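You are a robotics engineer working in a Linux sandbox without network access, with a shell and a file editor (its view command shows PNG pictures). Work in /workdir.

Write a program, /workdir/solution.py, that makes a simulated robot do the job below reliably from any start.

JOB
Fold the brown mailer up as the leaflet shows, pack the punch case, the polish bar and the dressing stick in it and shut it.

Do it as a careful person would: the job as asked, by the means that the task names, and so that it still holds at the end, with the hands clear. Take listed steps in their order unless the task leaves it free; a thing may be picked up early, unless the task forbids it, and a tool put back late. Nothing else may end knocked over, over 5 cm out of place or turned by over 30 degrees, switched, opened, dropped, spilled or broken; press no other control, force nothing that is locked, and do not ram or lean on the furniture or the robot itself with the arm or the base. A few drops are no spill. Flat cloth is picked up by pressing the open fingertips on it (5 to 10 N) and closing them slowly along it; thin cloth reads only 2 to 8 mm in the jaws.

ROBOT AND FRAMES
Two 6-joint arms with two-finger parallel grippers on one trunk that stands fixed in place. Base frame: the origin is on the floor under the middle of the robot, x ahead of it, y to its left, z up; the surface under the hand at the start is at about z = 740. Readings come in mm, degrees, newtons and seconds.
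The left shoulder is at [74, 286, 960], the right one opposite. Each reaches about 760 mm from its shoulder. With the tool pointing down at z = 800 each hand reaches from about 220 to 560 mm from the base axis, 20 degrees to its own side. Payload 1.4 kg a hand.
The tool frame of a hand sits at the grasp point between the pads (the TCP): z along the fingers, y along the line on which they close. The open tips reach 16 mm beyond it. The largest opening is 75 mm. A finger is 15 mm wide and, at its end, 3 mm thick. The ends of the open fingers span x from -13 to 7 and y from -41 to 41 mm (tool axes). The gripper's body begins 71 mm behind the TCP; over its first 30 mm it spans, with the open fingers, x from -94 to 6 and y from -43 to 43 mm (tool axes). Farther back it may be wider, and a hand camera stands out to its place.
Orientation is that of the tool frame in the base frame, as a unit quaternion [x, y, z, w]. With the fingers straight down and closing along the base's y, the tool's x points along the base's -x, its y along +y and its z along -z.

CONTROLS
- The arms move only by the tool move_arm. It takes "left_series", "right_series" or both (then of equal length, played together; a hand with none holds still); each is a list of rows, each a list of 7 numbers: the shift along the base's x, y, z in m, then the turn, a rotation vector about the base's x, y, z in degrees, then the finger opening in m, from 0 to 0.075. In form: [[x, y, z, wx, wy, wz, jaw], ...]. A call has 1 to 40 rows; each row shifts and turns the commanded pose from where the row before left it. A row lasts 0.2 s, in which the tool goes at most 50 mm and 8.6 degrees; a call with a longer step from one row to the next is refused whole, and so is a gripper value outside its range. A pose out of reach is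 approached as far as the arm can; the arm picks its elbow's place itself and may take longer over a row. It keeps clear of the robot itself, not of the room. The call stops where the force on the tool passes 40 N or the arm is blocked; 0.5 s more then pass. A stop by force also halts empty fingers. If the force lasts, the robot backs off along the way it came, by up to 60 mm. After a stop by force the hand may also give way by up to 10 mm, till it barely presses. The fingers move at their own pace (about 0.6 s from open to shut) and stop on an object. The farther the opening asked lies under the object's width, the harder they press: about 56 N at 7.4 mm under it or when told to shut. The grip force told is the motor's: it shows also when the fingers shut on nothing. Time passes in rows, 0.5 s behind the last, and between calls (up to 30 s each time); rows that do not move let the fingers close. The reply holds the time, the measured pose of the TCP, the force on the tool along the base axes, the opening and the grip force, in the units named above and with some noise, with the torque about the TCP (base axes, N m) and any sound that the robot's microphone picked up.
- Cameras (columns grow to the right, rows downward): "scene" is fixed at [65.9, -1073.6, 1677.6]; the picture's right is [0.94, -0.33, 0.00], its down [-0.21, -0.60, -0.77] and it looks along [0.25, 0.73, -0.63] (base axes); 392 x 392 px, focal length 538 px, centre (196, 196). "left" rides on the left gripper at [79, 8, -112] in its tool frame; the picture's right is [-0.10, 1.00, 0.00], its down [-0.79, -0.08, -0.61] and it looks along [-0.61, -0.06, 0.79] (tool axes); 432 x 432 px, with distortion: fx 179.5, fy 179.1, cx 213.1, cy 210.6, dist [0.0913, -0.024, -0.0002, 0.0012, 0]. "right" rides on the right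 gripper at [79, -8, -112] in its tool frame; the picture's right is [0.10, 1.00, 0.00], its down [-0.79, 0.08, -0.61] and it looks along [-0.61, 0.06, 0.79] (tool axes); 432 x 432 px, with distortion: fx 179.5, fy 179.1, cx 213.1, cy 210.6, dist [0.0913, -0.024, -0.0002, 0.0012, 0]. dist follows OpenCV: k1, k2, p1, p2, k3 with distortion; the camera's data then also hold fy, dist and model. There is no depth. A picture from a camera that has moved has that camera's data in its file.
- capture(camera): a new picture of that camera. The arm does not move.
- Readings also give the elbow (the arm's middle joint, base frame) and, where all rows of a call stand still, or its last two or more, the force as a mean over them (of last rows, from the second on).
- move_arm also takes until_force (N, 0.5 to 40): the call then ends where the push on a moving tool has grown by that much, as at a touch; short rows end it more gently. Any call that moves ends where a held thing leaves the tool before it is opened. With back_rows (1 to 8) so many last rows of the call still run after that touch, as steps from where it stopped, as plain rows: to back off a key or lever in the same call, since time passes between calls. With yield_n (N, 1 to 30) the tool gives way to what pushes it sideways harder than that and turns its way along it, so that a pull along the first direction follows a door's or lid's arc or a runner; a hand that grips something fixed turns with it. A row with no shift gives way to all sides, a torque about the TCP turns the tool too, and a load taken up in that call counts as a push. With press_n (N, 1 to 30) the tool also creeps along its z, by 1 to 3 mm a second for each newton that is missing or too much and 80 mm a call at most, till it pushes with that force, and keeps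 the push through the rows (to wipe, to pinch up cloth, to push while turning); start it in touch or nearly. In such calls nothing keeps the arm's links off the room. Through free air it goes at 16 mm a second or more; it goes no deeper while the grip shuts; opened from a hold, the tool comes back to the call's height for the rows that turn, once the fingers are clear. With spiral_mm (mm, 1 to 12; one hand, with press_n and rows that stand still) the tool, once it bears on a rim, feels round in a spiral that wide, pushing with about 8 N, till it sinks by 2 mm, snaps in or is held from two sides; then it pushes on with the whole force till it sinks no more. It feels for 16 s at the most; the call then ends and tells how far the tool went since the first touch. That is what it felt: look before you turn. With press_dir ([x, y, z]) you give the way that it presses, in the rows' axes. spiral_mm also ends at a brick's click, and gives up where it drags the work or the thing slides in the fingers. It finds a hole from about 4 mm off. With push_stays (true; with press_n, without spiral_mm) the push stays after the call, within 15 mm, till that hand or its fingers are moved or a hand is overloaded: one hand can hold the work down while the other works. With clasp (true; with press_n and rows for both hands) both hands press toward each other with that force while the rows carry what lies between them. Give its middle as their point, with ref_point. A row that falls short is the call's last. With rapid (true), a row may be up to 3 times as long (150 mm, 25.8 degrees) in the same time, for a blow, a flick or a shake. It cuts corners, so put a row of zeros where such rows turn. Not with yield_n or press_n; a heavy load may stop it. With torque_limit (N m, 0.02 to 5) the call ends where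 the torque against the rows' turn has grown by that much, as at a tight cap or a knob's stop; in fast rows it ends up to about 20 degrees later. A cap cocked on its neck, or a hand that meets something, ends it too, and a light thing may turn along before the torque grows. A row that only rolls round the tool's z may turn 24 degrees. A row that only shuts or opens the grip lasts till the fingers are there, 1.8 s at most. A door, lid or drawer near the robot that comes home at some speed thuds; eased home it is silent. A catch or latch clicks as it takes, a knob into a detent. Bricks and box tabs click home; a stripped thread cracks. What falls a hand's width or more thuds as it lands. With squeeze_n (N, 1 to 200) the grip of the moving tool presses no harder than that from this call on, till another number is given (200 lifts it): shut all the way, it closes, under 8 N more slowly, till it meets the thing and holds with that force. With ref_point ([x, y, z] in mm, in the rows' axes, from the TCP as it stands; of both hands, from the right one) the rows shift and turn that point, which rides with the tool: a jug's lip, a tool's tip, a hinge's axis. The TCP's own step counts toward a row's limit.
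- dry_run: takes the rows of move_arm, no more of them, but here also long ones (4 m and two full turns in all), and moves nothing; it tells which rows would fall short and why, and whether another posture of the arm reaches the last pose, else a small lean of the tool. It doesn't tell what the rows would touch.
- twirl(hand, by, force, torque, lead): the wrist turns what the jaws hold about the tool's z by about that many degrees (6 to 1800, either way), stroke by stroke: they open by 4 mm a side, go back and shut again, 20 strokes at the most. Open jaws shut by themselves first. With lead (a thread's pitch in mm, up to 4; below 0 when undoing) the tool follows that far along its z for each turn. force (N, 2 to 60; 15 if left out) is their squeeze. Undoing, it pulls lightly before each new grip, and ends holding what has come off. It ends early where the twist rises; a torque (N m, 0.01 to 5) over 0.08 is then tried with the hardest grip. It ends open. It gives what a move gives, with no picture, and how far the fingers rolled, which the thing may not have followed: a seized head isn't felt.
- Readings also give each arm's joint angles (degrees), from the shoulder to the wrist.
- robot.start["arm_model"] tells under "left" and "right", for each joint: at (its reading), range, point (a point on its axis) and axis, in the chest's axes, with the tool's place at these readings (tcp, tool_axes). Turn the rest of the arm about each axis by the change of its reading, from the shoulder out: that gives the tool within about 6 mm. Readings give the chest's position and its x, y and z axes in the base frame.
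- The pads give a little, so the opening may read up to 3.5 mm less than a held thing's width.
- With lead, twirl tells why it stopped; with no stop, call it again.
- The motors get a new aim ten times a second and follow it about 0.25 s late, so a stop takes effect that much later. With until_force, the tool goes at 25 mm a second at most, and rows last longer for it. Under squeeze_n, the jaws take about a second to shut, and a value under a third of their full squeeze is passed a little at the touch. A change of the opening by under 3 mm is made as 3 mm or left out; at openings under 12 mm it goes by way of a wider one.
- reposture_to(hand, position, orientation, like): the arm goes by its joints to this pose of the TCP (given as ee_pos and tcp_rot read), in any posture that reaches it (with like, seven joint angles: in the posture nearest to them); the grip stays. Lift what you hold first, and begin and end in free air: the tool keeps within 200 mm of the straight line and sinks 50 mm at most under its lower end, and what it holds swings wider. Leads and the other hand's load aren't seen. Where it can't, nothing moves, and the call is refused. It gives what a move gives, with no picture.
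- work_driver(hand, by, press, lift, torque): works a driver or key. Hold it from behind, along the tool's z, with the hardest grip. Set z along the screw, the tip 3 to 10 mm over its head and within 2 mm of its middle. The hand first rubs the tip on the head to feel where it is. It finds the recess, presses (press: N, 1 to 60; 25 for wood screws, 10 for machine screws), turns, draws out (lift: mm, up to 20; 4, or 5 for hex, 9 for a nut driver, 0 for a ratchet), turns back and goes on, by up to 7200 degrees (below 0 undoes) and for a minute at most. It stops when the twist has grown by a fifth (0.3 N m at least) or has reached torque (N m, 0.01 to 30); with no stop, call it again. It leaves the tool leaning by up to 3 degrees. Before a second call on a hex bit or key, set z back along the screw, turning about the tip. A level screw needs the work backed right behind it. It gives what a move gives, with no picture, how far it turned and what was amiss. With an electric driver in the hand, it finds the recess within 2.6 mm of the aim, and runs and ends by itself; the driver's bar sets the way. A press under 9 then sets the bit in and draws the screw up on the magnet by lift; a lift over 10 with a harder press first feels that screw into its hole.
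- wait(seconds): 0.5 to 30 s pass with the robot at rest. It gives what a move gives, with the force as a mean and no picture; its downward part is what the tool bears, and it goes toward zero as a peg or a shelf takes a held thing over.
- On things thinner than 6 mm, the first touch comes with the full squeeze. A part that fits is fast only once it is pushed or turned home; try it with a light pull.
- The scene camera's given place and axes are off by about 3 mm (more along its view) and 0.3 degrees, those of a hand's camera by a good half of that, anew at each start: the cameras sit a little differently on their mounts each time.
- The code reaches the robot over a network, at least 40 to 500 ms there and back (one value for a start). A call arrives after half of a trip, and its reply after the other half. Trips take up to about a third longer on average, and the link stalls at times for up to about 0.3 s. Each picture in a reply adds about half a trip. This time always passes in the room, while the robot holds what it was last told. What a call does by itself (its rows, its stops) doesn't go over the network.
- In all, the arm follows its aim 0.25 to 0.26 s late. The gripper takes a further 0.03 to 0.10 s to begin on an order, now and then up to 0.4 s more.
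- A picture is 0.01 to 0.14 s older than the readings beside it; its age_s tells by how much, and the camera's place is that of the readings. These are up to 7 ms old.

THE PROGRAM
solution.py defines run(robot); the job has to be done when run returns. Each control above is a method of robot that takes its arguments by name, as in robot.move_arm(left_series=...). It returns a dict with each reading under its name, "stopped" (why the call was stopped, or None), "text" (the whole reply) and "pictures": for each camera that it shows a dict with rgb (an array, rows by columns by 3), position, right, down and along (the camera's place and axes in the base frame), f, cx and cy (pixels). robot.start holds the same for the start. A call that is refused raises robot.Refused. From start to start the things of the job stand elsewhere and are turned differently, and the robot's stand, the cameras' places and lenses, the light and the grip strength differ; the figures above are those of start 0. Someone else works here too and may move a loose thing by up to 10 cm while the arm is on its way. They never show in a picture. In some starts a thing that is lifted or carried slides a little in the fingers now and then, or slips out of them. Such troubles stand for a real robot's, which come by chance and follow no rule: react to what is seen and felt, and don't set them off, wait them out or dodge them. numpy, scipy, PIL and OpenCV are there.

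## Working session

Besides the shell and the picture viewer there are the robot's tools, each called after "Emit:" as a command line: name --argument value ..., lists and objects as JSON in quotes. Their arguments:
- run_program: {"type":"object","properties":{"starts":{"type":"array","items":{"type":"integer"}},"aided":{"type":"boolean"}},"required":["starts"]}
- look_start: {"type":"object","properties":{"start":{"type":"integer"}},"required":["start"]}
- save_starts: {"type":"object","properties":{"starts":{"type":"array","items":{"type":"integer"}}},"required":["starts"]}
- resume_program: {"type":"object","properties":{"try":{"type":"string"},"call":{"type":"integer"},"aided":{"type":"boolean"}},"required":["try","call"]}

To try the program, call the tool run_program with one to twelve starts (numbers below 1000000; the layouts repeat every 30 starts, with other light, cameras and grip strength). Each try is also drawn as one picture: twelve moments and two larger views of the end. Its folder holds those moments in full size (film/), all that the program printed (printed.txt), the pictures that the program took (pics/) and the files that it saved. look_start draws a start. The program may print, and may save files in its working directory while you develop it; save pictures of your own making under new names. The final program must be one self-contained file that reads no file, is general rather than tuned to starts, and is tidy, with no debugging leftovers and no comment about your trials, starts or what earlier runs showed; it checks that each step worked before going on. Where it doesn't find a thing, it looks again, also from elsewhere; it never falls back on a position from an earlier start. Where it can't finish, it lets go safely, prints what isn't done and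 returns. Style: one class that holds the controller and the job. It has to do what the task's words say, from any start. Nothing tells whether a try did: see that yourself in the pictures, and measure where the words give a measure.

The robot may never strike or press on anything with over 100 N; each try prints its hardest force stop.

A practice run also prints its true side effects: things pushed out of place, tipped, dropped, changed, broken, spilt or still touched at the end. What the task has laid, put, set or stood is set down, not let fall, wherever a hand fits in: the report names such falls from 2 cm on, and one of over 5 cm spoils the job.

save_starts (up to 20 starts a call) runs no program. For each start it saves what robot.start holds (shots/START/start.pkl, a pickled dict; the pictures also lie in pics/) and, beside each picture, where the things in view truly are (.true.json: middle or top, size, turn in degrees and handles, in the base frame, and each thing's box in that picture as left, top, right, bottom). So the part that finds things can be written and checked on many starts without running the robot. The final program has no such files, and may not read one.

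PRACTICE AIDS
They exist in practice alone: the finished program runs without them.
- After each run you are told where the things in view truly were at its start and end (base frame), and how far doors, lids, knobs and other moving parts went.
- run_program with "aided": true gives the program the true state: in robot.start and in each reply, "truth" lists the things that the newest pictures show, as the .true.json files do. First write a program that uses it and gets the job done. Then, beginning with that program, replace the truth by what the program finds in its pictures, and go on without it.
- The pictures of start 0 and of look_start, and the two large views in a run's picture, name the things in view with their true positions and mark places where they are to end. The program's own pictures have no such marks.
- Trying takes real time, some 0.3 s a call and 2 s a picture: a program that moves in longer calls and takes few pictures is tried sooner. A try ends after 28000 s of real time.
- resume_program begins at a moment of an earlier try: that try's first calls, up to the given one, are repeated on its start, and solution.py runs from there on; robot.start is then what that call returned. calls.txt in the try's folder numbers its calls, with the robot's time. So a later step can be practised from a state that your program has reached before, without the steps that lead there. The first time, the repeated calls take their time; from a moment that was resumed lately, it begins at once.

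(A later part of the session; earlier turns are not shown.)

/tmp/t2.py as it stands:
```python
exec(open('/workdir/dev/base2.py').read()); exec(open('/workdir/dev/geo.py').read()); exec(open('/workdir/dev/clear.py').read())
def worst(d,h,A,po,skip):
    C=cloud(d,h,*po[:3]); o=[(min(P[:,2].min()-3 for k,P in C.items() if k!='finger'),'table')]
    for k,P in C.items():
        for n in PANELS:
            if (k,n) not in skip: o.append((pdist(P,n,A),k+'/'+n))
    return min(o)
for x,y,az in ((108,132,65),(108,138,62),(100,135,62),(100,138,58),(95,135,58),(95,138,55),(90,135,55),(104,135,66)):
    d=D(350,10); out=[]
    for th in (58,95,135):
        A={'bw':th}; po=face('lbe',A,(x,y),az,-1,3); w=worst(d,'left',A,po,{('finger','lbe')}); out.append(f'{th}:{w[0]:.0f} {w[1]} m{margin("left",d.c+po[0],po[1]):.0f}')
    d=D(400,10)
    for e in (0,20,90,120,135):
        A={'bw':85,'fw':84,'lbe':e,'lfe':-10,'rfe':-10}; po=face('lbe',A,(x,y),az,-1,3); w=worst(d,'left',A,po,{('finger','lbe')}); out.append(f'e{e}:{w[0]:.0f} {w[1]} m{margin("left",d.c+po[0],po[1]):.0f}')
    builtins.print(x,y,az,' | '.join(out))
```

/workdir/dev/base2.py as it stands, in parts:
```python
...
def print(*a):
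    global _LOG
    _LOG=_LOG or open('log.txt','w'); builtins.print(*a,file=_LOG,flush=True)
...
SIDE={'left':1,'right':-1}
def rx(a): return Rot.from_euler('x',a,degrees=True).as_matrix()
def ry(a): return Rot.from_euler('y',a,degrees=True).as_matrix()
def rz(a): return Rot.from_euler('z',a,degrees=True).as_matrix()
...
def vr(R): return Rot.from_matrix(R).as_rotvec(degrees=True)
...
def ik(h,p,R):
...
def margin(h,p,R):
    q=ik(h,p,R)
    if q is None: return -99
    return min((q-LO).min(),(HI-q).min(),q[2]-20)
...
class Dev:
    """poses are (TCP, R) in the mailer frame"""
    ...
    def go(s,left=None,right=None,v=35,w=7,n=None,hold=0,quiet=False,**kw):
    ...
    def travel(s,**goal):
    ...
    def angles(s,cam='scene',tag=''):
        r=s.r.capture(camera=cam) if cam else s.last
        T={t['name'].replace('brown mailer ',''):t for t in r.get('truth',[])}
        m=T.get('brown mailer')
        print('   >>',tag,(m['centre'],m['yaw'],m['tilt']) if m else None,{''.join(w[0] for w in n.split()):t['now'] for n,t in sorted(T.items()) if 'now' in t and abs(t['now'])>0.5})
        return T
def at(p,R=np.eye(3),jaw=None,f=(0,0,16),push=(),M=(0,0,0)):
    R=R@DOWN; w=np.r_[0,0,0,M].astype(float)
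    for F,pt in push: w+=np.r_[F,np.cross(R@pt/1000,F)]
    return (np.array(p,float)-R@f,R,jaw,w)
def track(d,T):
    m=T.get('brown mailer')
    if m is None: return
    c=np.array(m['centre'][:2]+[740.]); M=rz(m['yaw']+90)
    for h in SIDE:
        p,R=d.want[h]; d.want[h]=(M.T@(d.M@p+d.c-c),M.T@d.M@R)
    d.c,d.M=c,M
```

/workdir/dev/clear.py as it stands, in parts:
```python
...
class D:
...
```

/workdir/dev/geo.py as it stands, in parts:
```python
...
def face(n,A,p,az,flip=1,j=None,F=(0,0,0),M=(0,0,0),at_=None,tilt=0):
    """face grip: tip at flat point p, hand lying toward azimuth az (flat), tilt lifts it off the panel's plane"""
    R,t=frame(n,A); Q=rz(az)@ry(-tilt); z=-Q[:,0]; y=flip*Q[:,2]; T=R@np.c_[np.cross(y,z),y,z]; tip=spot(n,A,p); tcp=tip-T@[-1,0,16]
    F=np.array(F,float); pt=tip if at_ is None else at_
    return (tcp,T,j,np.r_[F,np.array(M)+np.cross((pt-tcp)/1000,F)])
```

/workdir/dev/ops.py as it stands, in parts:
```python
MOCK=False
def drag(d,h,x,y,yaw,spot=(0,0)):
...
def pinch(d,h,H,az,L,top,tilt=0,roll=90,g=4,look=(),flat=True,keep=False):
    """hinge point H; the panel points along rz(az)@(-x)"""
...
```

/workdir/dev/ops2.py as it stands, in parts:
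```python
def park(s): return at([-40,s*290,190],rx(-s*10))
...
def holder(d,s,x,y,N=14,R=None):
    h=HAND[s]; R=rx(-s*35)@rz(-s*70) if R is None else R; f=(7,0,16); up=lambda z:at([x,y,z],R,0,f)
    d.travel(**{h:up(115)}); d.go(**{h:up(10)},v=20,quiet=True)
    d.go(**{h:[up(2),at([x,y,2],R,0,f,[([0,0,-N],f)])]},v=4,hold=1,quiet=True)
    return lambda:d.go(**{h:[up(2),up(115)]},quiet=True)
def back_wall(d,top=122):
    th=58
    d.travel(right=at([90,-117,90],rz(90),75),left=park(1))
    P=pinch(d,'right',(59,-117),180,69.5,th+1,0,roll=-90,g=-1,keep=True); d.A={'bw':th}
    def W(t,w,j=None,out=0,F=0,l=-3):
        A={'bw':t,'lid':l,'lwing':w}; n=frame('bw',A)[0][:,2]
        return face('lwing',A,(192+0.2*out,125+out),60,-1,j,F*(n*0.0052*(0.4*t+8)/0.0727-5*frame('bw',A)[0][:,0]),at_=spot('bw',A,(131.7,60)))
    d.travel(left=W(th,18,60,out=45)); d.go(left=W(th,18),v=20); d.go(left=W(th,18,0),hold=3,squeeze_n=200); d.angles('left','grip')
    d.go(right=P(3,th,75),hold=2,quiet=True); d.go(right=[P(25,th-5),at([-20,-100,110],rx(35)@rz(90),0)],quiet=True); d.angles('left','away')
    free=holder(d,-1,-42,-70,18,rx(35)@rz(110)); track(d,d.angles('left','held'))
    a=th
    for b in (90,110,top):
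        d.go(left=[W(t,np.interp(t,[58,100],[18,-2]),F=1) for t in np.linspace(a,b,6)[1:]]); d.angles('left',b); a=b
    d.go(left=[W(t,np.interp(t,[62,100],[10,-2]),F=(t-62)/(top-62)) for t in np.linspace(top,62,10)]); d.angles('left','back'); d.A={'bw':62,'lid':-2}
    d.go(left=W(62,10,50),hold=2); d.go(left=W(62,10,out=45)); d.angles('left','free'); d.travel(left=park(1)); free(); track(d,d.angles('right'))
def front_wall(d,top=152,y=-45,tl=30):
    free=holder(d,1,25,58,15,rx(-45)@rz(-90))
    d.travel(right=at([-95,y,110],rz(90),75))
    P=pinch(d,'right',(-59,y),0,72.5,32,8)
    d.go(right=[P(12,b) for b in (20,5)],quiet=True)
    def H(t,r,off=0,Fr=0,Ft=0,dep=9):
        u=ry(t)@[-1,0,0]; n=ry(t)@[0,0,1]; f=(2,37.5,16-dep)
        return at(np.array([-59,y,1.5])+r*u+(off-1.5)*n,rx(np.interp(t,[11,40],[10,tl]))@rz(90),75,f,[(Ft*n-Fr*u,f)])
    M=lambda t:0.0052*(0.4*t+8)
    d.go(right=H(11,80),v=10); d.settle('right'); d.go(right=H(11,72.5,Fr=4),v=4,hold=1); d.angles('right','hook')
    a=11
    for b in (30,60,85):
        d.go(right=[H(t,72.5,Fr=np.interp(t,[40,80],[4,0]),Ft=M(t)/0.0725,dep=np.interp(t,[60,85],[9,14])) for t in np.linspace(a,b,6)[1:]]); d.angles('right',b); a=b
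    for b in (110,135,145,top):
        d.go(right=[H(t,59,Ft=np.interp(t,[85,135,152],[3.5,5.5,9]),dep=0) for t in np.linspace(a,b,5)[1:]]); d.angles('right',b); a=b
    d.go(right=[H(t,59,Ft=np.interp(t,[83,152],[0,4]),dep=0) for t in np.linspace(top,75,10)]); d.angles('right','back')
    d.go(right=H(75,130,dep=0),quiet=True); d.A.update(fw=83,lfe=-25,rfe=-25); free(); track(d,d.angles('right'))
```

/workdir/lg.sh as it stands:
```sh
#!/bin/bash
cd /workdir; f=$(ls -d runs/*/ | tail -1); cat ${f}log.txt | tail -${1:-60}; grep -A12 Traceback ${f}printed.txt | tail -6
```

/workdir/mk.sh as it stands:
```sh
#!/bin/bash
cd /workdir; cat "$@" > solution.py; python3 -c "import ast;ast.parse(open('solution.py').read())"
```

```bash
cd /workdir && cat > /tmp/t3.py <<'E'
exec(open('/tmp/t2.py').read().split('for x,y,az')[0])
for x0 in (350,390):
 for x,y,az in ((112,130,64),(112,132,60)):
  d=D(x0,10)
  for th,e in ((58,0),(120,0),(135,0),(135,-20),(145,-20),(145,-40),(155,-30),(155,-45),(155,-60)):
    A={'bw':th,'lbe':e}; po=face('lbe',A,(x,y),az,-1,3); w=worst(d,'left',A,po,{('finger','lbe'),('finger','lwing')}); builtins.print(x0,az,th,e,f'{w[0]:.0f} {w[1]} m{margin("left",d.c+po[0],po[1]):.0f}',ik('left',d.c+po[0],po[1]))
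E
python3 /tmp/t3.py; grep -h "'fw': 1[3-5]" runs/02*/log.txt | head -20
```

```text
350 64 58 0 7 table m13 [  2.   63.6  69.9  74.9  25.  -86.1]
350 64 120 0 11 rack/lwing m26 [  3.3  28.7 148.  -32.1  27.8 -83.9]
350 64 135 0 11 rack/lwing m17 [  3.8  40.1 157.9 -67.9  28.8 -84.5]
350 64 135 -20 13 rack/lwing m-2 [   5.4   24.9  140.9   -3.9   33.7 -120. ]
350 64 145 -20 13 rack/lwing m-2 [   6.1   26.2  150.6  -25.1   34.9 -119.7]
350 64 145 -40 22 rack/lwing m-19 [  11.7   20.3  136.3   10.5   48.1 -136.6]
350 64 155 -30 17 rack/lwing m-11 [   9.6   23.7  153.4  -26.5   42.9 -129.4]
350 64 155 -45 25 rack/lwing m-20 [  15.3   16.9  145.    -2.9   54.6 -137.7]
350 64 155 -60 30 finger/bw m-24 [  22.    15.8  135.8   13.8   67.  -141.8]
350 60 58 0 7 rack/lwing m12 [  2.8  63.6  67.7  76.4  28.6 -85.1]
350 60 120 0 7 rack/lwing m26 [  4.8  26.  149.4 -32.   32.6 -82.3]
350 60 135 0 7 rack/lwing m15 [  5.6  38.  159.9 -68.9  34.2 -82.9]
350 60 135 -20 9 rack/lwing m3 [   7.    22.3  144.3   -9.9   37.8 -115. ]
350 60 145 -20 9 rack/lwing m3 [   7.8   24.8  154.   -32.1   39.3 -114.8]
350 60 145 -40 17 rack/lwing m-14 [  13.2   17.8  140.     4.3   51.3 -132.3]
350 60 155 -30 13 rack/lwing m-7 [  11.5   23.2  156.8  -34.4   47.  -124.8]
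350 60 155 -45 20 rack/lwing m-16 [  17.    15.3  148.6   -9.3   58.1 -133.9]
350 60 155 -60 31 rack/lwing m-21 [  23.6   13.9  139.4    8.2   70.  -139. ]
390 64 58 0 7 table m0 [  1.8  75.1  46.1  87.5  25.1 -86.4]
390 64 120 0 11 rack/lwing m26 [  2.8  32.5 138.  -25.3  27.5 -84.7]
390 64 135 0 11 rack/lwing m26 [  3.2  40.  148.7 -57.9  28.4 -85.2]
390 64 135 -20 13 rack/lwing m-3 [   4.7   30.2  130.5    2.3   33.5 -121.2]
390 64 145 -20 13 rack/lwing m-3 [   5.2   30.1  140.6  -18.    34.5 -121. ]
390 64 145 -40 22 rack/lwing m-20 [  10.3   26.5  125.8   16.    47.7 -138.5]
390 64 155 -30 17 rack/lwing m-13 [   8.2   27.7  143.5  -19.3   42.2 -131.2]
390 64 155 -45 25 rack/lwing m-22 [  13.3   22.8  135.     2.6   53.9 -140.1]
390 64 155 -60 30 finger/bw m-27 [  19.3   22.3  126.    18.2   66.3 -144.7]
390 60 58 0 7 rack/lwing m-2 [  2.6  76.   42.2  89.8  28.7 -85.5]
390 60 120 0 7 rack/lwing m30 [  4.1  30.  139.5 -25.3  32.3 -83.3]
390 60 135 0 7 rack/lwing m24 [  4.7  37.9 150.7 -58.8  33.5 -83.9]
390 60 135 -20 9 rack/lwing m2 [   6.1   27.6  134.    -3.8   37.4 -116.4]
390 60 145 -20 9 rack/lwing m2 [   6.7   28.5  144.1  -24.7   38.7 -116.3]
390 60 145 -40 17 rack/lwing m-16 [  11.5   24.   129.8    9.6   50.8 -134.4]
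390 60 155 -30 13 rack/lwing m-9 [   9.7   26.7  147.1  -26.9   46.1 -126.7]
390 60 155 -45 20 rack/lwing m-18 [  14.7   21.1  138.8   -4.    57.1 -136.4]
390 60 155 -60 31 rack/lwing m-24 [  20.6   20.3  129.9   12.4   69.1 -142. ]
   >> 135 ([437.0, 35.0, 746.0], -91.0, 3) {'fw': 134.1, 'lbe': 1.2, 'low': -0.6, 'rbe': 2.3, 'rfe': -3.4, 'rlw': 1.9, 'row': 2.5, 'rwt': 0.6}
   >> 130 ([439.0, 42.0, 741.0], -92.0, 0) {'fw': 133.9, 'lbe': 1.3, 'lwt': 0.9, 'rbe': 1.2, 'rfe': -1.3}
   >> 150 ([439.0, 41.0, 741.0], -92.0, 0) {'fw': 140.5, 'lbe': 1.3, 'lfe': -11.2, 'lwt': 0.9, 'rbe': 1.2, 'rfe': -11.2}
   >> 165 ([439.0, 41.0, 741.0], -92.0, 0) {'fw': 143.5, 'lbe': 1.3, 'lfe': -18.6, 'lwt': 0.9, 'rbe': 1.2, 'rfe': -18.6}
   >> 178 ([439.0, 41.0, 741.0], -92.0, 0) {'fw': 147.4, 'lbe': 1.3, 'lfe': -27.9, 'lwt': 0.9, 'rbe': 1.2, 'rfe': -27.9}
   >>  ([439.0, 41.0, 741.0], -92.0, 0) {'fw': 157.6, 'lbe': 1.3, 'lfe': -62.5, 'lwt': 0.9, 'rbe': 1.2, 'rfe': -62.5}
```

```bash
cd /workdir && python3 - <<'E'
s=open('dev/ops2.py').read()
a=s.index('def back_wall'); b=s.index('def front_wall')
new='''def back_wall(d,top=152):
    th=58
    d.travel(right=at([90,-117,90],rz(90),75),left=park(1))
    P=pinch(d,'right',(59,-117),180,69.5,th+1,0,roll=-90,g=-1,keep=True); d.A={'bw':th}
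    M=lambda t:0.0052*(0.4*t+8)
    def W(t,j=None,out=0,m=0): return face('lbe',{'bw':t},(112+0.44*out,131+0.9*out),63,-1,j,M=(0,-m,0))
    d.travel(left=W(th,36,out=50)); d.go(left=W(th),v=20); d.go(left=W(th,0),hold=3,squeeze_n=200); d.angles('left','grip')
    d.go(right=P(3,th,75),left=W(th,m=M(th)),hold=2,quiet=True); d.go(right=[P(25,th-5),at([20,-215,130],rx(25)@rz(90),0)],quiet=True); d.angles('left','away')
    a=th
    for b in (90,115,135):
        d.A={'bw':b}; d.go(left=[W(t,m=M(t)) for t in np.linspace(a,b,6)[1:]]); d.angles('left',b); a=b
    def Q(t,off=0,F=0,r=62):
        u=ry(-t)@[1,0,0]; n=ry(-t)@[0,0,1]; f=(-1,3,16)
        return at(np.array([59,-45,1.5])+r*u-(1.5+off)*n,rx(15)@rz(90),0,f,[(F*(ry(-min(t+20,180))@[0,0,1]),f)])
    d.travel(right=[at([110,-215,130],rx(20)@rz(90),0),at([70,-45,110],rx(15)@rz(90),0)]); d.go(right=Q(135,12),v=15,quiet=True); track(d,d.angles('left','near')); d.go(right=[Q(135),Q(135,F=5.5)],v=4,left=W(135),hold=1); d.angles('left','press')
    d.go(left=W(135,36),hold=2); d.go(left=W(135,out=50)); d.angles('left','off'); d.go(left=(d.want['left'][0]+[0,0,70],None),quiet=True)
    for b in (142,148,top):
        d.go(right=Q(b,F=np.interp(b,[135,152],[5.5,8])),n=3,hold=1); d.angles('left',b)
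    d.go(right=[Q(t,F=np.interp(t,[83,152],[0,5.5])) for t in np.linspace(top,125,5)]); d.angles('left','back'); d.A={'bw':85}
    d.go(right=at([135,-45,90],rx(15)@rz(90),0),v=45); track(d,d.angles('left','free'))
    d.travel(right=[at([120,-230,130],rx(20)@rz(90),0),park(-1)],left=park(1)); track(d,d.angles('left'))
'''
s=s[:a]+new+s[b:]
s=s.replace("    free=holder(d,1,25,58,15,rx(-45)@rz(-90))\n","    d.travel(right=at([-95,-110,110],rz(90),75)); free=holder(d,1,15,70,15,rx(-45)@rz(-90))\n")
s=s.replace("P=pinch(d,'right',(-59,y),0,72.5,32,8)","P=pinch(d,'right',(-59,y),0,72.5,30,8)").replace("y=-45,tl=30","y=-55,tl=30")
open('dev/ops2.py','w').write(s)
E
cat > dev/e26.py <<'E'
def run(robot):
    d=Dev(robot); d.travel(left=park(1))
    drag(d,'right',350,10,0)
    back_wall(d)
E
./mk.sh dev/base2.py dev/geo.py dev/ops.py dev/ops2.py dev/e26.py; python3 dev/mock.py; grep -n "def back_wall" solution.py; grep -n -m3 -B0 "" runs/042_start27/calls.txt; sed -n 20,34p runs/042_start27/calls.txt | cut -c1-150
```

```text
call 9 line [276, 241, 107] left -7.4 [453.9 198.1 811.5] [ -3.3  70.2  53.4  95.4  28.8 -95. ]
call 10 line [276, 241] left -1.2 [449.7 183.1 807.9] [ -1.5  67.6  58.8  89.2  27.7 -91.2]
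line [276, 254] {'r rack/lid': 0, 'r rack/tuck': 0, 'r cyl/lid': 1, 'r cyl/tuck': 0, 'r cam/lid': 1, 'r cam/tuck': 0, 'r cam/rwing': 5}
235:def back_wall(d,top=152):
1:1 2.1 s move_arm
2:2 4.8 s move_arm
3:3 6.4 s move_arm
20 31.8 s move_arm
21 33.1 s move_arm
22 34.4 s move_arm
23 35.7 s move_arm
24 38.0 s move_arm
25 44.2 s move_arm
26 48.3 s move_arm
27 51.5 s move_arm
28 51.9 s capture
29 56.1 s move_arm
30 57.7 s move_arm
31 59.8 s move_arm
32 60.2 s capture
33 62.3 s move_arm
34 65.5 s move_arm
```

```bash
cd /workdir && sed -i 's/out=50/out=32/g' dev/ops2.py && sed -i 's/350,10,0/345,-15,0/' dev/e26.py && ./mk.sh dev/base2.py dev/geo.py dev/ops.py dev/ops2.py dev/e26.py; python3 dev/mock.py
```

```text
line [276, 245] {'l arm/robot': 6}
line [276, 249] {'l arm/robot': 6}
line [276, 250] {'l arm/robot': 6}
line [276, 254] {'r rack/lid': 0, 'r rack/tuck': 0, 'r cyl/lid': 1, 'r cyl/tuck': 0, 'r cam/lid': 1, 'r cam/tuck': 0, 'r cam/rwing': 5}
```

Emit:
run_program --starts '[27]' --aided true

```text
start 27: the program ran to its end; ended at 98 s after 62 calls; force stops 0; side effects: none; picture: runs/043_start27/film.png
truly, at the start (base frame, mm): brown mailer middle [372.0, 45.0, 741.0], turned -89.0 degrees; punch case middle [620.0, 321.0, 748.0], turned 93.0 degrees; brown mailer inside top [376.0, 45.0, 743.0], turned -89.0 degrees; polish bar middle [560.0, -230.0, 748.0], turned 149.0 degrees; dressing stick middle [361.0, -315.0, 748.0], turned -6.0 degrees; brown mailer right inner wall middle [376.0, -169.0, 741.0], turned to 0.0 degrees (shut 90.0, open 0.0); brown mailer right wall top middle [375.0, -130.0, 741.0], turned to 0.0 degrees (shut 90.0, open 0.0); brown mailer right outer wall middle [375.0, -90.0, 741.0], turned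 to -0.0 degrees (shut 90.0, open 0.0); brown mailer left front ear middle [276.0, 165.0, 741.0], turned to -0.0 degrees (shut 90.0, open 0.0); brown mailer left outer wall middle [370.0, 180.0, 741.0], turned to -0.0 degrees (shut 90.0, open 0.0); brown mailer right back ear middle [469.0, -75.0, 741.0], turned to 0.0 degrees (shut 90.0, open 0.0); brown mailer front wall middle [277.0, 43.0, 741.0], turned to -0.0 degrees (shut 90.0, open 0.0); brown mailer right front ear middle [280.0, -78.0, 741.0], turned to -0.0 degrees (shut 90.0, open 0.0); brown mailer left wall top middle [370.0, 220.0, 741.0], turned to 0.0 degrees (shut 90.0, open 0.0); brown mailer left inner wall middle [369.0, 259.0, 741.0], turned to 0.0 degrees (shut 90.0, open 0.0); brown mailer left back ear middle [465.0, 168.0, 741.0], turned to 0.0 degrees (shut 90.0, open 0.0)
truly, at the end (base frame, mm): brown mailer middle [314.0, -18.0, 741.0], turned -93.0 degrees; punch case middle [620.0, 321.0, 748.0], turned 93.0 degrees; brown mailer inside top [318.0, -18.0, 743.0], turned -93.0 degrees; dressing stick middle [361.0, -315.0, 748.0], turned -6.0 degrees; brown mailer right inner wall middle [304.0, -232.0, 742.0], turned to 0.0 degrees (shut 90.0, open 0.0); brown mailer left inner wall middle [325.0, 196.0, 742.0], turned to 0.1 degrees (shut 90.0, open 0.0); brown mailer left lid wing middle [403.0, 92.0, 869.0], turned to 0.1 degrees (shut 90.0, open 0.0); brown mailer right lid wing middle [393.0, -136.0, 869.0], turned to -0.2 degrees (shut 90.0, open 0.0); brown mailer right wall top middle [306.0, -193.0, 742.0], turned to 0.1 degrees (shut 90.0, open 0.0); brown mailer left wall top middle [323.0, 157.0, 742.0], turned to 0.1 degrees (shut 90.0, open 0.0); brown mailer right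 outer wall middle [308.0, -153.0, 741.0], turned to 0.0 degrees (shut 90.0, open 0.0); brown mailer left outer wall middle [321.0, 117.0, 742.0], turned to 0.0 degrees (shut 90.0, open 0.0); brown mailer left back ear middle [386.0, 100.0, 776.0], turned to -0.7 degrees (shut 90.0, open 0.0); brown mailer right back ear middle [375.0, -142.0, 776.0], turned to -0.7 degrees (shut 90.0, open 0.0); brown mailer right front ear middle [214.0, -135.0, 742.0], turned to 0.7 degrees (shut 90.0, open 0.0); brown mailer left front ear middle [226.0, 108.0, 742.0], turned to 0.3 degrees (shut 90.0, open 0.0)
truly, parts that move: brown mailer right inner wall turns from 90 (shut) to 0 (open) degrees: 0 at the start, 0 to 0 on the way, 0 at the end; brown mailer right wall top turns from 90 (shut) to 0 (open) degrees: 0 at the start, 0 to 0.1 on the way, 0.1 at the end; brown mailer right outer wall turns from 90 (shut) to 0 (open) degrees: -0 at the start, -0 to 0.8 on the way, 0 at the end; brown mailer left front ear turns from 90 (shut) to 0 (open) degrees: -0 at the start, -0 to 0.3 on the way, 0.3 at the end; brown mailer left outer wall turns from 90 (shut) to 0 (open) degrees: -0 at the start, -1.2 to 0.3 on the way, 0 at the end; brown mailer right back ear turns from 90 (shut) to 0 (open) degrees: 0 at the start, -6.7 to 0.1 on the way, -0.7 at the end; brown mailer front wall turns from 90 (shut) to 0 (open) degrees: -0 at the start, -0 to 0.1 on the way, 0.1 at the end; brown mailer right front ear turns from 90 (shut) to 0 (open) degrees: -0 at the start, -0 to 0.7 on the way, 0.7 at the end
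```

```bash
cd /workdir && ./lg.sh 100
```

```text
t9.5 r tip[-30.7 -67.6   0.4] err[-2.7 -7.7 -1.7] [-0.9  0.8 -0.3] F[5.1, 7.7, 3.1] jaw 75.1 
   >> drag ([351.0, 5.0, 741.0], -87.0, 0) {}
t16.5 r tip[ -8.8 -25.3   0.2] err[-1.6 -5.5 -1.8] [-0.6  0.7 -1.1] F[3.1, 5.5, 6.4] jaw 75.1 
   >> drag ([348.0, -8.0, 741.0], -87.0, 0) {}
t23.4 r tip[ -7.2 -10.7  -0. ] err[-3.5 -3.7 -2. ] [-0.9  1.2 -1.1] F[0.2, 3.4, 5.5] jaw 75.1 
   >> drag ([346.0, -13.0, 741.0], -87.0, 0) {}
t36.9 r tip[  95.3 -118.6    5.5] err[-0.2 -0.7 -0.5] [0.2 0.1 0.2] F[-2.5, -0.4, 0.0] jaw 75.1 settled 3
t41.2 r tip[  97.6 -118.1   -3.4] err[ 2.   0.  -1.5] [-0.6 -0.6  0.3] F[-1.1, 0.7, 18.7] jaw 63.9 
t45.1 r tip[  96.5 -116.5    3.4] err[ 1.1  1.5 -1.2] [ 0.2 -0.5  0.1] F[4.0, 2.1, 14.6] jaw 63.9 
t48.4 r tip[  76.6 -117.7   28.5] err[-0.6  0.2 -3.5] [0.7 0.8 0.2] F[3.5, 0.1, 10.8] jaw 63.6 
   >> 59 ([348.0, -13.0, 743.0], -87.0, 1) {'bw': 60.8, 'rbe': -6.3, 'rfe': 0.7, 'row': 0.8}
t54.0 l tip[ 84.5 132.3  45. ] err[-2.1  0.8 -0.7] [0.1 0.3 0. ] F[-4.2, 1.2, 0.8] jaw 36.0 
t55.9 l tip[ 83.9 132.3  45.4] err[-2.7  0.8 -0.2] [0.2 0.7 0.1] F[-0.3, 0.1, -0.3] jaw 2.0 
   >> grip ([348.0, -13.0, 742.0], -87.0, 1) {'bw': 57.5, 'rbe': -5.3, 'row': 0.6}
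   >> away ([348.0, -14.0, 744.0], -87.0, 2) {'bw': 55.7, 'lbe': 0.7, 'rbe': -1.5}
t63.7 l tip[ 60.  130.6  56.7] err[ 1.  -0.8  3. ] [-0.5 -0.2 -0. ] F[5.2, 1.0, -1.9] jaw 2.0 
   >> 90 ([348.0, -14.0, 745.0], -87.0, 3) {'bw': 86.5, 'lbe': 0.7, 'rbe': -1.5}
t66.1 l tip[ 39.5 130.3  51.9] err[ 2.6 -1.1  3. ] [-0.6 -1.3 -0.7] F[-2.5, 0.9, 4.4] jaw 2.0 
   >> 115 ([349.0, -15.0, 745.0], -87.0, 3) {'bw': 112.5, 'rbe': -1.4}
t68.5 l tip[ 24.  131.   44.7] err[ 1.9 -0.4  6.2] [-0.1 -1.8 -0.7] F[1.3, 0.4, 1.4] jaw 2.0 
   >> 135 ([349.0, -15.0, 746.0], -87.0, 4) {'bw': 132.6, 'rbe': -1.4}
   >> near ([349.0, -15.0, 746.0], -87.0, 4) {'bw': 132.7, 'rbe': -1.4}
t76.3 l tip[ 20.7 130.5  38.3] err[-1.3 -0.9 -0. ] [-0.3  0.9 -0.2] F[-1.3, 0.9, 0.1] jaw 2.0 
t76.3 r tip[ 12.1 -47.4  45.4] err[-6.8 -1.3 -0.7] [-0.7  1.3  0. ] F[3.2, 0.7, 4.3] jaw 0.0 
   >> press ([345.0, -18.0, 742.0], -87.0, 1) {'bw': 134.0, 'lbe': 0.9, 'low': -1.2, 'rbe': -1.4, 'row': 0.6}
t78.5 l tip[ 21.8 131.   38.5] err[-0.3 -0.4  0.2] [-0.1  0.6 -0.1] F[-0.3, 0.1, -0.4] jaw 36.0 
t79.6 l tip[ 13.1 161.6  48. ] err[ 0.9  1.3 -0.3] [-0.1 -0.1  0.2] F[-0.1, -2.8, -6.4] jaw 36.0 
   >> off ([337.0, -20.0, 741.0], -90.0, 0) {'bw': 130.7, 'rbe': -1.3}
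t83.1 r tip[  0.8 -52.1  36.6] err[-12.5  -5.8  -3.9] [-1.5  2.7  0.1] F[2.5, 0.7, 5.0] jaw 0.0 
   >> 142 ([331.0, -21.0, 741.0], -91.0, 0) {'bw': 135.9, 'lbe': -1.8, 'l': 0.7, 'rbe': -1.9}
t85.3 r tip[  2.3 -52.2  32.5] err[-7.7 -5.8 -2.8] [-1.5  1.1 -0.1] F[3.1, 0.9, 5.6] jaw 0.0 
   >> 148 ([331.0, -21.0, 741.0], -91.0, 0) {'bw': 137.7, 'lbe': -4.3, 'l': 1.0, 'rbe': -4.3}
t87.5 r tip[  2.7 -52.1  29.9] err[-5.  -5.7 -1.7] [-1.5  0.9  0.1] F[0.9, -1.0, 8.6] jaw 0.0 
   >> 152 ([331.0, -21.0, 741.0], -91.0, 0) {'bw': 138.9, 'lbe': -6.3, 'l': 1.0, 'rbe': -6.3}
t89.9 r tip[  8.9 -52.5  42.7] err[-17.6  -6.1 -10.2] [-1.6  4.1  0.2] F[-3.0, -3.0, 0.9] jaw 0.0 
   >> back ([315.0, -18.0, 742.0], -93.0, 0) {'bw': 109.1, 'lbe': -0.7, 'l': 0.8, 'rbe': -0.7}
t91.9 r tip[134.6 -43.6  89.1] err[-0.4  1.4 -1. ] [0.1 0.2 0.4] F[-8.8, -3.9, -0.3] jaw 0.0 
   >> free ([314.0, -18.0, 741.0], -93.0, 0) {'bw': 78.7, 'lbe': -0.7, 'l': 0.8, 'rbe': -0.7}
   >>  ([314.0, -18.0, 741.0], -93.0, 0) {'lbe': -0.7, 'rbe': -0.7, 'rfe': 0.7}
```

```bash
cd /workdir && awk '$2>66 && $2<80' runs/043_start27/calls.txt
python3 - <<'E'
s=open('dev/ops2.py').read()
a=s.index('    def Q(t,off'); b=s.index('def front_wall')
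new='''    back_press(d,top,W)
def back_press(d,top,W):
    def Q(t,off=0,F=0,r=62):
        u=ry(-t)@[1,0,0]; n=ry(-t)@[0,0,1]; f=(-1,3,16)
        return at(np.array([59,-45,1.5])+r*u-(1.5+off)*n,rx(15)@rz(90),0,f,[(F*np.array([-0.1,0,-1]),f)])
    d.travel(right=[at([110,-215,130],rx(20)@rz(90),0),at([70,-45,110],rx(15)@rz(90),0)]); d.go(right=Q(135,12),v=15,quiet=True); track(d,d.angles('left','near')); d.go(right=[Q(135),Q(135,F=7)],v=4,left=W(135),hold=1); d.angles('left','press')
    d.go(left=W(135,36),hold=2); d.go(left=W(135,out=32)); d.angles('left','off'); d.go(left=(d.want['left'][0]+[0,0,70],None),quiet=True)
    for b in (142,148,top):
        d.go(right=Q(b,F=np.interp(b,[135,142,152],[7,10,13])),n=3,hold=1); d.angles('left',b)
    d.go(right=[Q(t,F=np.interp(t,[83,152],[0,7])) for t in np.linspace(top,125,5)]); d.angles('left','back'); d.A={'bw':85}
    d.go(right=at([135,-45,90],rx(15)@rz(90),0),v=45); track(d,d.angles('left','free'))
    d.travel(right=[at([120,-230,130],rx(20)@rz(90),0),park(-1)],left=park(1)); track(d,d.angles('scene'))
'''
s=s[:a]+new+s[b:]
s+='''def drag2(d,h,x,y,yaw,spot=(0,-10)):
    s=SIDE[h]
    if MOCK: return track(d,{'brown mailer':{'centre':[x,y,741],'yaw':yaw-90}})
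    for it in range(3):
        Mn=d.M.T@rz(yaw); cn=d.M.T@(np.array([x,y,740.])-d.c)
        if np.linalg.norm(cn)<6 and abs(vr(Mn)[2])<2.5: break
        R=ry(-15)@rz(-s*20); p=np.array([*spot,0.]); f=(7,0,16)
        d.travel(**{h:at(p+[0,0,110],R,75,f)}) if it==0 else 0
        d.go(**{h:at(p+[0,0,20],R,75,f)},quiet=True); d.go(**{h:at(p+[0,0,2],R,75,f)},v=10,quiet=True)
        e=cn/(np.linalg.norm(cn)+1); push=[(np.array([0,0,-8])+e*4.5,f)]
        d.go(**{h:[at(p+[0,0,2],R,75,f,[([0,0,-8],f)]),at(p+[0,0,2],R,75,f,push),at(cn+Mn@p+[0,0,2],Mn@R,75,f,push,(0,0,0.2*np.tanh(vr(Mn)[2]/2)))]},v=10,w=3)
        d.go(**{h:[at(cn+Mn@p+[0,0,2],Mn@R,75,f),at(cn+Mn@p+[0,0,20],Mn@R,75,f)]},v=10,w=3,quiet=True)
        track(d,d.angles(h,'drag'))
    d.go(**{h:(d.want[h][0]+[-20,0,95],None)},quiet=True)
'''
open('dev/ops2.py','w').write(s)
E
cat > dev/e27.py <<'E'
def run(robot):
    d=Dev(robot); track(d,d.angles('left')); d.jaw['left']=0
    def W(t,j=None,out=0,m=0): return face('lbe',{'bw':t},(112+0.44*out,131+0.9*out),63,-1,j,M=(0,-m,0))
    d.w['left']=W(135,m=0.32)[3]
    back_press(d,152,W)
    drag2(d,'right',405,0,0,spot=(-15,-10))
    front_wall(d)
E
./mk.sh dev/base2.py dev/geo.py dev/ops.py dev/ops2.py dev/e27.py
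```

```text
38 66.1 s move_arm
39 66.4 s capture
40 68.5 s move_arm
41 68.8 s capture
42 71.9 s move_arm
43 73.7 s move_arm
44 74.1 s capture
45 76.3 s move_arm
46 76.7 s capture
47 78.5 s move_arm
48 79.6 s move_arm
```

Emit:
resume_program --try "043_start27" --call 41 --aided true

```text
start 27: the program ran to its end; ended at 196 s after 82 calls; force stops 0; side effects: none; picture: runs/044_start27/film.png
truly, at the start (base frame, mm): brown mailer middle [372.0, 45.0, 741.0], turned -89.0 degrees; punch case middle [620.0, 321.0, 748.0], turned 93.0 degrees; brown mailer inside top [376.0, 45.0, 743.0], turned -89.0 degrees; polish bar middle [560.0, -230.0, 748.0], turned 149.0 degrees; dressing stick middle [361.0, -315.0, 748.0], turned -6.0 degrees; brown mailer right inner wall middle [376.0, -169.0, 741.0], turned to 0.0 degrees (shut 90.0, open 0.0); brown mailer right wall top middle [375.0, -130.0, 741.0], turned to 0.0 degrees (shut 90.0, open 0.0); brown mailer right outer wall middle [375.0, -90.0, 741.0], turned to -0.0 degrees (shut 90.0, open 0.0); brown mailer left front ear middle [276.0, 165.0, 741.0], turned to -0.0 degrees (shut 90.0, open 0.0); brown mailer left outer wall middle [370.0, 180.0, 741.0], turned to -0.0 degrees (shut 90.0, open 0.0); brown mailer right back ear middle [469.0, -75.0, 741.0], turned to 0.0 degrees (shut 90.0, open 0.0); brown mailer front wall middle [277.0, 43.0, 741.0], turned to -0.0 degrees (shut 90.0, open 0.0); brown mailer right front ear middle [280.0, -78.0, 741.0], turned to -0.0 degrees (shut 90.0, open 0.0); brown mailer left wall top middle [370.0, 220.0, 741.0], turned to 0.0 degrees (shut 90.0, open 0.0); brown mailer left inner wall middle [369.0, 259.0, 741.0], turned to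 0.0 degrees (shut 90.0, open 0.0); brown mailer left back ear middle [465.0, 168.0, 741.0], turned to 0.0 degrees (shut 90.0, open 0.0)
truly, at the end (base frame, mm): brown mailer middle [407.0, 4.0, 742.0], turned -85.0 degrees; punch case middle [620.0, 321.0, 748.0], turned 93.0 degrees; brown mailer inside top [411.0, 4.0, 743.0], turned -85.0 degrees; polish bar middle [560.0, -230.0, 748.0], turned 149.0 degrees; dressing stick middle [361.0, -315.0, 748.0], turned -6.0 degrees; brown mailer left back ear middle [482.0, 131.0, 766.0], turned to -2.7 degrees (shut 90.0, open 0.0); brown mailer back wall middle [492.0, 11.0, 767.0], turned to 45.1 degrees (shut 90.0, open 0.0); brown mailer left lid wing middle [549.0, 130.0, 834.0], turned to 0.1 degrees (shut 90.0, open 0.0); brown mailer left outer wall middle [396.0, 138.0, 742.0], turned to 0.0 degrees (shut 90.0, open 0.0); brown mailer lid middle [558.0, 16.0, 834.0], turned to -0.1 degrees (shut 90.0, open 0.0); brown mailer right front ear middle [323.0, -125.0, 742.0], turned to 0.6 degrees (shut 90.0, open 0.0); brown mailer front wall middle [312.0, -4.0, 742.0], turned to 0.0 degrees (shut 90.0, open 0.0); brown mailer left wall top middle [393.0, 178.0, 742.0], turned to 0.0 degrees (shut 90.0, open 0.0); brown mailer right outer wall middle [418.0, -131.0, 741.0], turned to -0.0 degrees (shut 90.0, open 0.0); brown mailer left front ear middle [304.0, 117.0, 742.0], turned to 0.4 degrees (shut 90.0, open 0.0); brown mailer right wall top middle [421.0, -171.0, 742.0], turned to 0.1 degrees (shut 90.0, open 0.0)
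truly, parts that move: brown mailer right inner wall turns from 90 (shut) to 0 (open) degrees: 0 at the start, 0 to 0.1 on the way, 0.1 at the end; brown mailer right wall top turns from 90 (shut) to 0 (open) degrees: 0 at the start, 0 to 0.1 on the way, 0.1 at the end; brown mailer right outer wall turns from 90 (shut) to 0 (open) degrees: -0 at the start, -0 to 0.8 on the way, -0 at the end; brown mailer left front ear turns from 90 (shut) to 0 (open) degrees: -0 at the start, -0 to 0.4 on the way, 0.4 at the end; brown mailer left outer wall turns from 90 (shut) to 0 (open) degrees: -0 at the start, -0.2 to 0.3 on the way, 0 at the end; brown mailer right back ear turns from 90 (shut) to 0 (open) degrees: 0 at the start, -15.5 to 0.1 on the way, -2.7 at the end; brown mailer front wall turns from 90 (shut) to 0 (open) degrees: -0 at the start, -0 to 0.9 on the way, 0 at the end; brown mailer right front ear turns from 90 (shut) to 0 (open) degrees: -0 at the start, -0 to 0.7 on the way, 0.6 at the end
```

```bash
cd /workdir && ./lg.sh 100
```

```text
   >>  ([349.0, -15.0, 746.0], -87.0, 4) {'bw': 132.6, 'rbe': -1.4}
   >> near ([349.0, -15.0, 746.0], -87.0, 4) {'bw': 132.7, 'rbe': -1.4}
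t77.2 l tip[ 21.6 129.8  36.2] err[-0.6 -1.7 -2.2] [ 0.1 -0.2  0. ] F[-0.5, 1.6, 0.5] jaw 2.0 
t77.2 r tip[ 18.2 -50.2  44.4] err[-0.9 -4.1 -1.7] [-0.5  0.4  0.2] F[1.2, 0.8, 3.4] jaw 0.0 
   >> press ([350.0, -18.0, 742.0], -86.0, 0) {'bw': 134.9, 'rbe': -1.4}
t79.4 l tip[ 22.  130.2  35.9] err[-0.2 -1.2 -2.4] [ 0.1 -0.5 -0. ] F[-0.9, 1.0, 0.9] jaw 36.0 
t80.4 l tip[ 15.5 161.   47.5] err[ 3.   0.7 -0.8] [ 0.2 -1.5  0.4] F[-0.5, -2.9, -4.5] jaw 36.0 
   >> off ([350.0, -19.0, 741.0], -86.0, 0) {'bw': 134.8, 'lbe': -0.9, 'rbe': -1.4}
t83.9 r tip[ 18.7 -51.7  37.3] err[ 4.5 -5.6 -3.2] [-0.5 -0.5 -0.1] F[3.0, 1.1, 5.7] jaw 0.0 
   >> 142 ([349.0, -19.0, 741.0], -86.0, 0) {'bw': 137.3, 'lbe': -3.6, 'l': 0.6, 'rbe': -3.6}
t86.1 r tip[ 16.2 -51.6  34.6] err[ 5.6 -5.4 -0.7] [-1.  -1.2 -0.3] F[2.8, 1.6, 9.3] jaw 0.0 
   >> 148 ([349.0, -19.0, 741.0], -86.0, 0) {'bw': 140.7, 'lbe': -8.7, 'l': 0.6, 'rbe': -8.7}
t88.3 r tip[ 14.2 -51.6  31.8] err[ 5.9 -5.4  0.2] [-0.9 -1.2 -0.1] F[1.4, 0.9, 12.4] jaw 0.0 
   >> 152 ([349.0, -19.0, 741.0], -86.0, 0) {'bw': 143.8, 'lbe': -15.5, 'l': 0.6, 'rbe': -15.5}
t91.0 r tip[ 25.  -53.1  45.5] err[-2.3 -6.8 -7.3] [-1.2  1.2  0.3] F[-1.7, -0.2, 2.2] jaw 0.0 
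   >> back ([343.0, -19.0, 741.0], -88.0, 0) {'bw': 123.4, 'lbe': -3.3, 'l': 0.8, 'rbe': -3.3}
t93.0 r tip[139.3 -47.8  91. ] err[ 4.3 -2.9  1. ] [ 0.3 -0.1  0.3] F[-7.7, -3.6, -0.8] jaw 0.0 
   >> free ([343.0, -19.0, 741.0], -88.0, 0) {'bw': 82.1, 'lbe': -3.3, 'l': 0.8, 'rbe': -3.3}
   >>  ([343.0, -19.0, 741.0], -88.0, 0) {'lbe': -3.3, 'rbe': -3.3}
t107.4 r tip[63.2 15.6  4.2] err[9.2 5.5 0.4] [ 2.1 -1.2 -0.2] F[-4.6, -2.5, 5.8] jaw 75.1 
   >> drag ([404.0, 18.0, 741.0], -86.0, 0) {'bw': 75.2, 'fw': 0.8, 'lbe': -3.3, 'rbe': -3.3, 'rfe': 0.7}
t113.9 r tip[ -9.2 -30.3   4.6] err[ 0.3 -5.1  0.9] [-0.2  0.5 -1.7] F[1.5, 8.0, 7.1] jaw 75.1 
   >> drag ([407.0, 5.0, 741.0], -85.0, 0) {'bw': 74.6, 'fw': 0.8, 'lbe': -3.3, 'rbe': -3.3, 'rfe': 0.7}
t120.6 r tip[-13.7 -16.5   4. ] err[-1.8 -4.9  0.3] [ 0.3  0.6 -1.8] F[2.5, 4.5, 6.6] jaw 75.1 
   >> drag ([407.0, 5.0, 741.0], -85.0, 0) {'bw': 74.6, 'fw': 0.8, 'lbe': -3.3, 'rbe': -3.3, 'rfe': 0.7}
t145.3 r tip[-99.7 -47.8   8.3] err[0.8 0.2 1.3] [-0.1  0.1 -0.1] F[-0.1, -0.1, -1.3] jaw 75.1 settled 3
t154.2 r tip[-106.8  -48.8   -2. ] err[-6.  -0.8 -1. ] [ 0.2  1.4 -0.6] F[0.4, 0.3, 19.1] jaw 60.2 
t158.5 r tip[-101.2  -49.7    3. ] err[-0.9 -1.5 -2.5] [-0.3  0.7  0.4] F[-2.5, -1.7, 14.1] jaw 49.6 
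t160.7 r tip[-96.2 -48.8  13.6] err[-1.2 -0.6 -6. ] [-0.1 -0.2  0.6] F[2.2, 0.6, 8.9] jaw 49.3 
   >> 30 ([407.0, 4.0, 741.0], -85.0, 0) {'bw': 74.6, 'lbe': -3.3, 'rfe': 0.6}
   >> free ([407.0, 4.0, 741.0], -85.0, 0) {'bw': 74.5, 'lbe': -3.3, 'rfe': 0.6}
t166.8 r tip[-102.1  -51.5    6.9] err[-1.8 -0.   0.2] [-0.   0.1  0.3] F[2.8, 1.5, -0.5] jaw 75.1 
t169.4 r tip[-99.6 -51.4   6.5] err[ 0.7  0.1 -0.2] [-0.2  0.1 -0.1] F[-0.1, -0.3, -0.2] jaw 75.1 settled 2
t170.9 r tip[-64.3 -41.3  12.5] err[27.1  9.8  7.1] [ 1.4 -5.8  0.6] F[-1.4, -1.2, 0.7] jaw 75.1 
   >> hook ([407.0, 4.0, 741.0], -85.0, 0) {'bw': 74.5, 'lbe': -3.3, 'rfe': 0.6}
t173.3 r tip[-52.9 -42.5  38.2] err[30.4  6.7  9. ] [ 1.5 -6.8  0.2] F[3.6, 3.7, -1.5] jaw 75.1 
   >> 30 ([407.0, 4.0, 741.0], -85.0, 0) {'bw': 74.5, 'lbe': -3.3, 'rbe': -3.3, 'rfe': 0.6}
t175.9 r tip[-34.6 -45.   63.5] err[23.2  3.5  6.6] [ 0.8 -5.1  0. ] F[-3.9, -0.7, -0.1] jaw 75.1 
   >> 60 ([407.0, 4.0, 741.0], -85.0, 0) {'bw': 74.5, 'lbe': -3.3, 'rbe': -3.3, 'rfe': 0.6}
t178.4 r tip[ -5.6 -40.4  71.1] err[22.6  5.6  8.4] [ 1.1 -5.2  0.3] F[-2.7, -0.6, 0.6] jaw 75.1 
   >> 85 ([407.0, 4.0, 741.0], -85.0, 0) {'bw': 74.5, 'lbe': -3.3, 'rbe': -3.3}
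t180.6 r tip[ 31.3 -50.   65.8] err[32.4  3.1  7.1] [ 0.8 -7.1  0.4] F[-5.6, -2.5, 0.2] jaw 75.1 
   >> 110 ([407.0, 4.0, 741.0], -85.0, 0) {'bw': 74.5, 'lbe': -3.3, 'rbe': -3.3}
t182.8 r tip[ 48.7 -52.8  48.5] err[28.   0.5  3.2] [-0.2 -6.7  0.4] F[-3.0, -0.2, 1.3] jaw 75.1 
   >> 135 ([407.0, 4.0, 741.0], -85.0, 0) {'bw': 56.3, 'lbe': -3.3, 'rbe': -3.3}
t185.0 r tip[ 56.  -55.8  35.1] err[28.5 -2.3 -2.4] [-1.2 -6.8  0.6] F[-2.7, -1.5, 1.3] jaw 75.1 
   >> 145 ([407.0, 4.0, 741.0], -85.0, 0) {'bw': 42.4, 'lbe': -3.3, 'rbe': -3.3}
t187.2 r tip[ 60.8 -56.8  26.3] err[29.3 -3.2 -5.1] [-1.3 -7.3  0.9] F[-3.1, -0.2, 1.7] jaw 75.1 
   >> 152 ([407.0, 4.0, 741.0], -85.0, 0) {'bw': 31.7, 'lbe': -2.7, 'rbe': -2.7}
t190.6 r tip[-39.2 -53.7  58.7] err[-1.  -0.4 -0.4] [-0.2 -0.1  0. ] F[6.8, 2.4, -1.7] jaw 75.1 
   >> back ([407.0, 4.0, 741.0], -85.0, 0) {'bw': 44.8, 'lbe': -2.7, 'rbe': -2.7, 'rfe': 0.6}
   >>  ([407.0, 4.0, 742.0], -85.0, 0) {'bw': 45.1, 'lbe': -2.7, 'rfe': 0.6}
```

```bash
cd /workdir && ls runs/044_start27/pics runs/044_start27/film | tr '\n' ' '; awk '$2>120 && $2<166' runs/044_start27/calls.txt | tr '\n' ';'; cat mont.py | head -30
```

```text
runs/044_start27/film: 00_0s.png 01_18s.png 02_29s.png 03_48s.png 04_66s.png 05_79s.png 06_98s.png 07_104s.png 08_124s.png 09_148s.png 10_168s.png 11_196s.png  runs/044_start27/pics: 053_left.json 053_left.png 054_left.json 054_left.png 058_left.json 058_left.png 060_left.json 060_left.png 064_left.json 064_left.png 067_left.json 067_left.png 070_left.json 070_left.png 072_left.json 072_left.png 074_left.json 074_left.png 077_left.json 077_left.png 080_scene.json 080_scene.png 087_right.json 087_right.png 093_right.json 093_right.png 099_right.json 099_right.png 121_right.json 121_right.png 123_right.json 123_right.png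 130_right.json 130_right.png 132_right.json 132_right.png 134_right.json 134_right.png 137_right.json 137_right.png 139_right.json 139_right.png 141_right.json 141_right.png 143_right.json 143_right.png 145_right.json 145_right.png 148_right.json 148_right.png 151_right.json 151_right.png 77 120.6 s move_arm;78 122.2 s move_arm;79 122.6 s capture;80 124.2 s move_arm;81 127.3 s move_arm;82 131.9 s move_arm;83 133.9 s move_arm;84 136.2 s move_arm;85 137.4 s move_arm;86 138.7 s move_arm;87 140.2 s move_arm;88 141.5 s move_arm;89 142.8 s move_arm;90 144.1 s move_arm;91 145.3 s move_arm;92 147.8 s move_arm;93 154.2 s move_arm;94 158.5 s move_arm;95 160.7 s move_arm;96 161.0 s capture;97 163.1 s move_arm;98 163.4 s capture;99 165.5 s move_arm;import sys,glob,cv2,numpy as np
# mont.py run cam [cols scale crop(x0,y0,x1,y1) first last]
run=sorted(glob.glob(f'runs/{sys.argv[1]}*'))[-1]; cam=sys.argv[2]
kw=dict(a.split('=') for a in sys.argv[3:])
fs=sorted(glob.glob(f'{run}/pics/*_{cam}.png')) if cam!='film' else sorted(glob.glob(f'{run}/film/*.png'))
if 'n' in kw:
    ns=set(int(x) for x in kw['n'].split(',')); fs=[f for f in fs if int(f.split('/')[-1].split('_')[0]) in ns]
if 'r' in kw:
    a,b=map(int,kw['r'].split(',')); fs=[f for f in fs if a<=int(f.split('/')[-1].split('_')[0])<=b]
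if 'last' in kw: fs=fs[-int(kw['last']):]
ims=[]
for f in fs:
    im=cv2.imread(f)
    if 'left' in f or 'right' in f: im=im[::-1,::-1].copy()
    if cam=='*': im=cv2.resize(im,(432,432))
    if 'c' in kw: x0,y0,x1,y1=map(int,kw['c'].split(',')); im=im[y0:y1,x0:x1]
    s=float(kw.get('s',1)); im=cv2.resize(im,None,fx=s,fy=s,interpolation=cv2.INTER_CUBIC if s>1 else cv2.INTER_AREA)
    cv2.putText(im,f.split('/')[-1][:-4],(3,14),0,0.5,(0,255,255),1); ims.append(im)
k=int(kw.get('k',4))
while len(ims)%k: ims.append(0*ims[0])
out=np.vstack([np.hstack(ims[i:i+k]) for i in range(0,len(ims),k)]); cv2.imwrite(kw.get('o','v/a.png'),out); print(run,out.shape)
```

```bash
cd /workdir && python3 mont.py 044 film n=8,9,10 k=3 s=1
```

```text
runs/044_start27 (400, 1920, 3)
```

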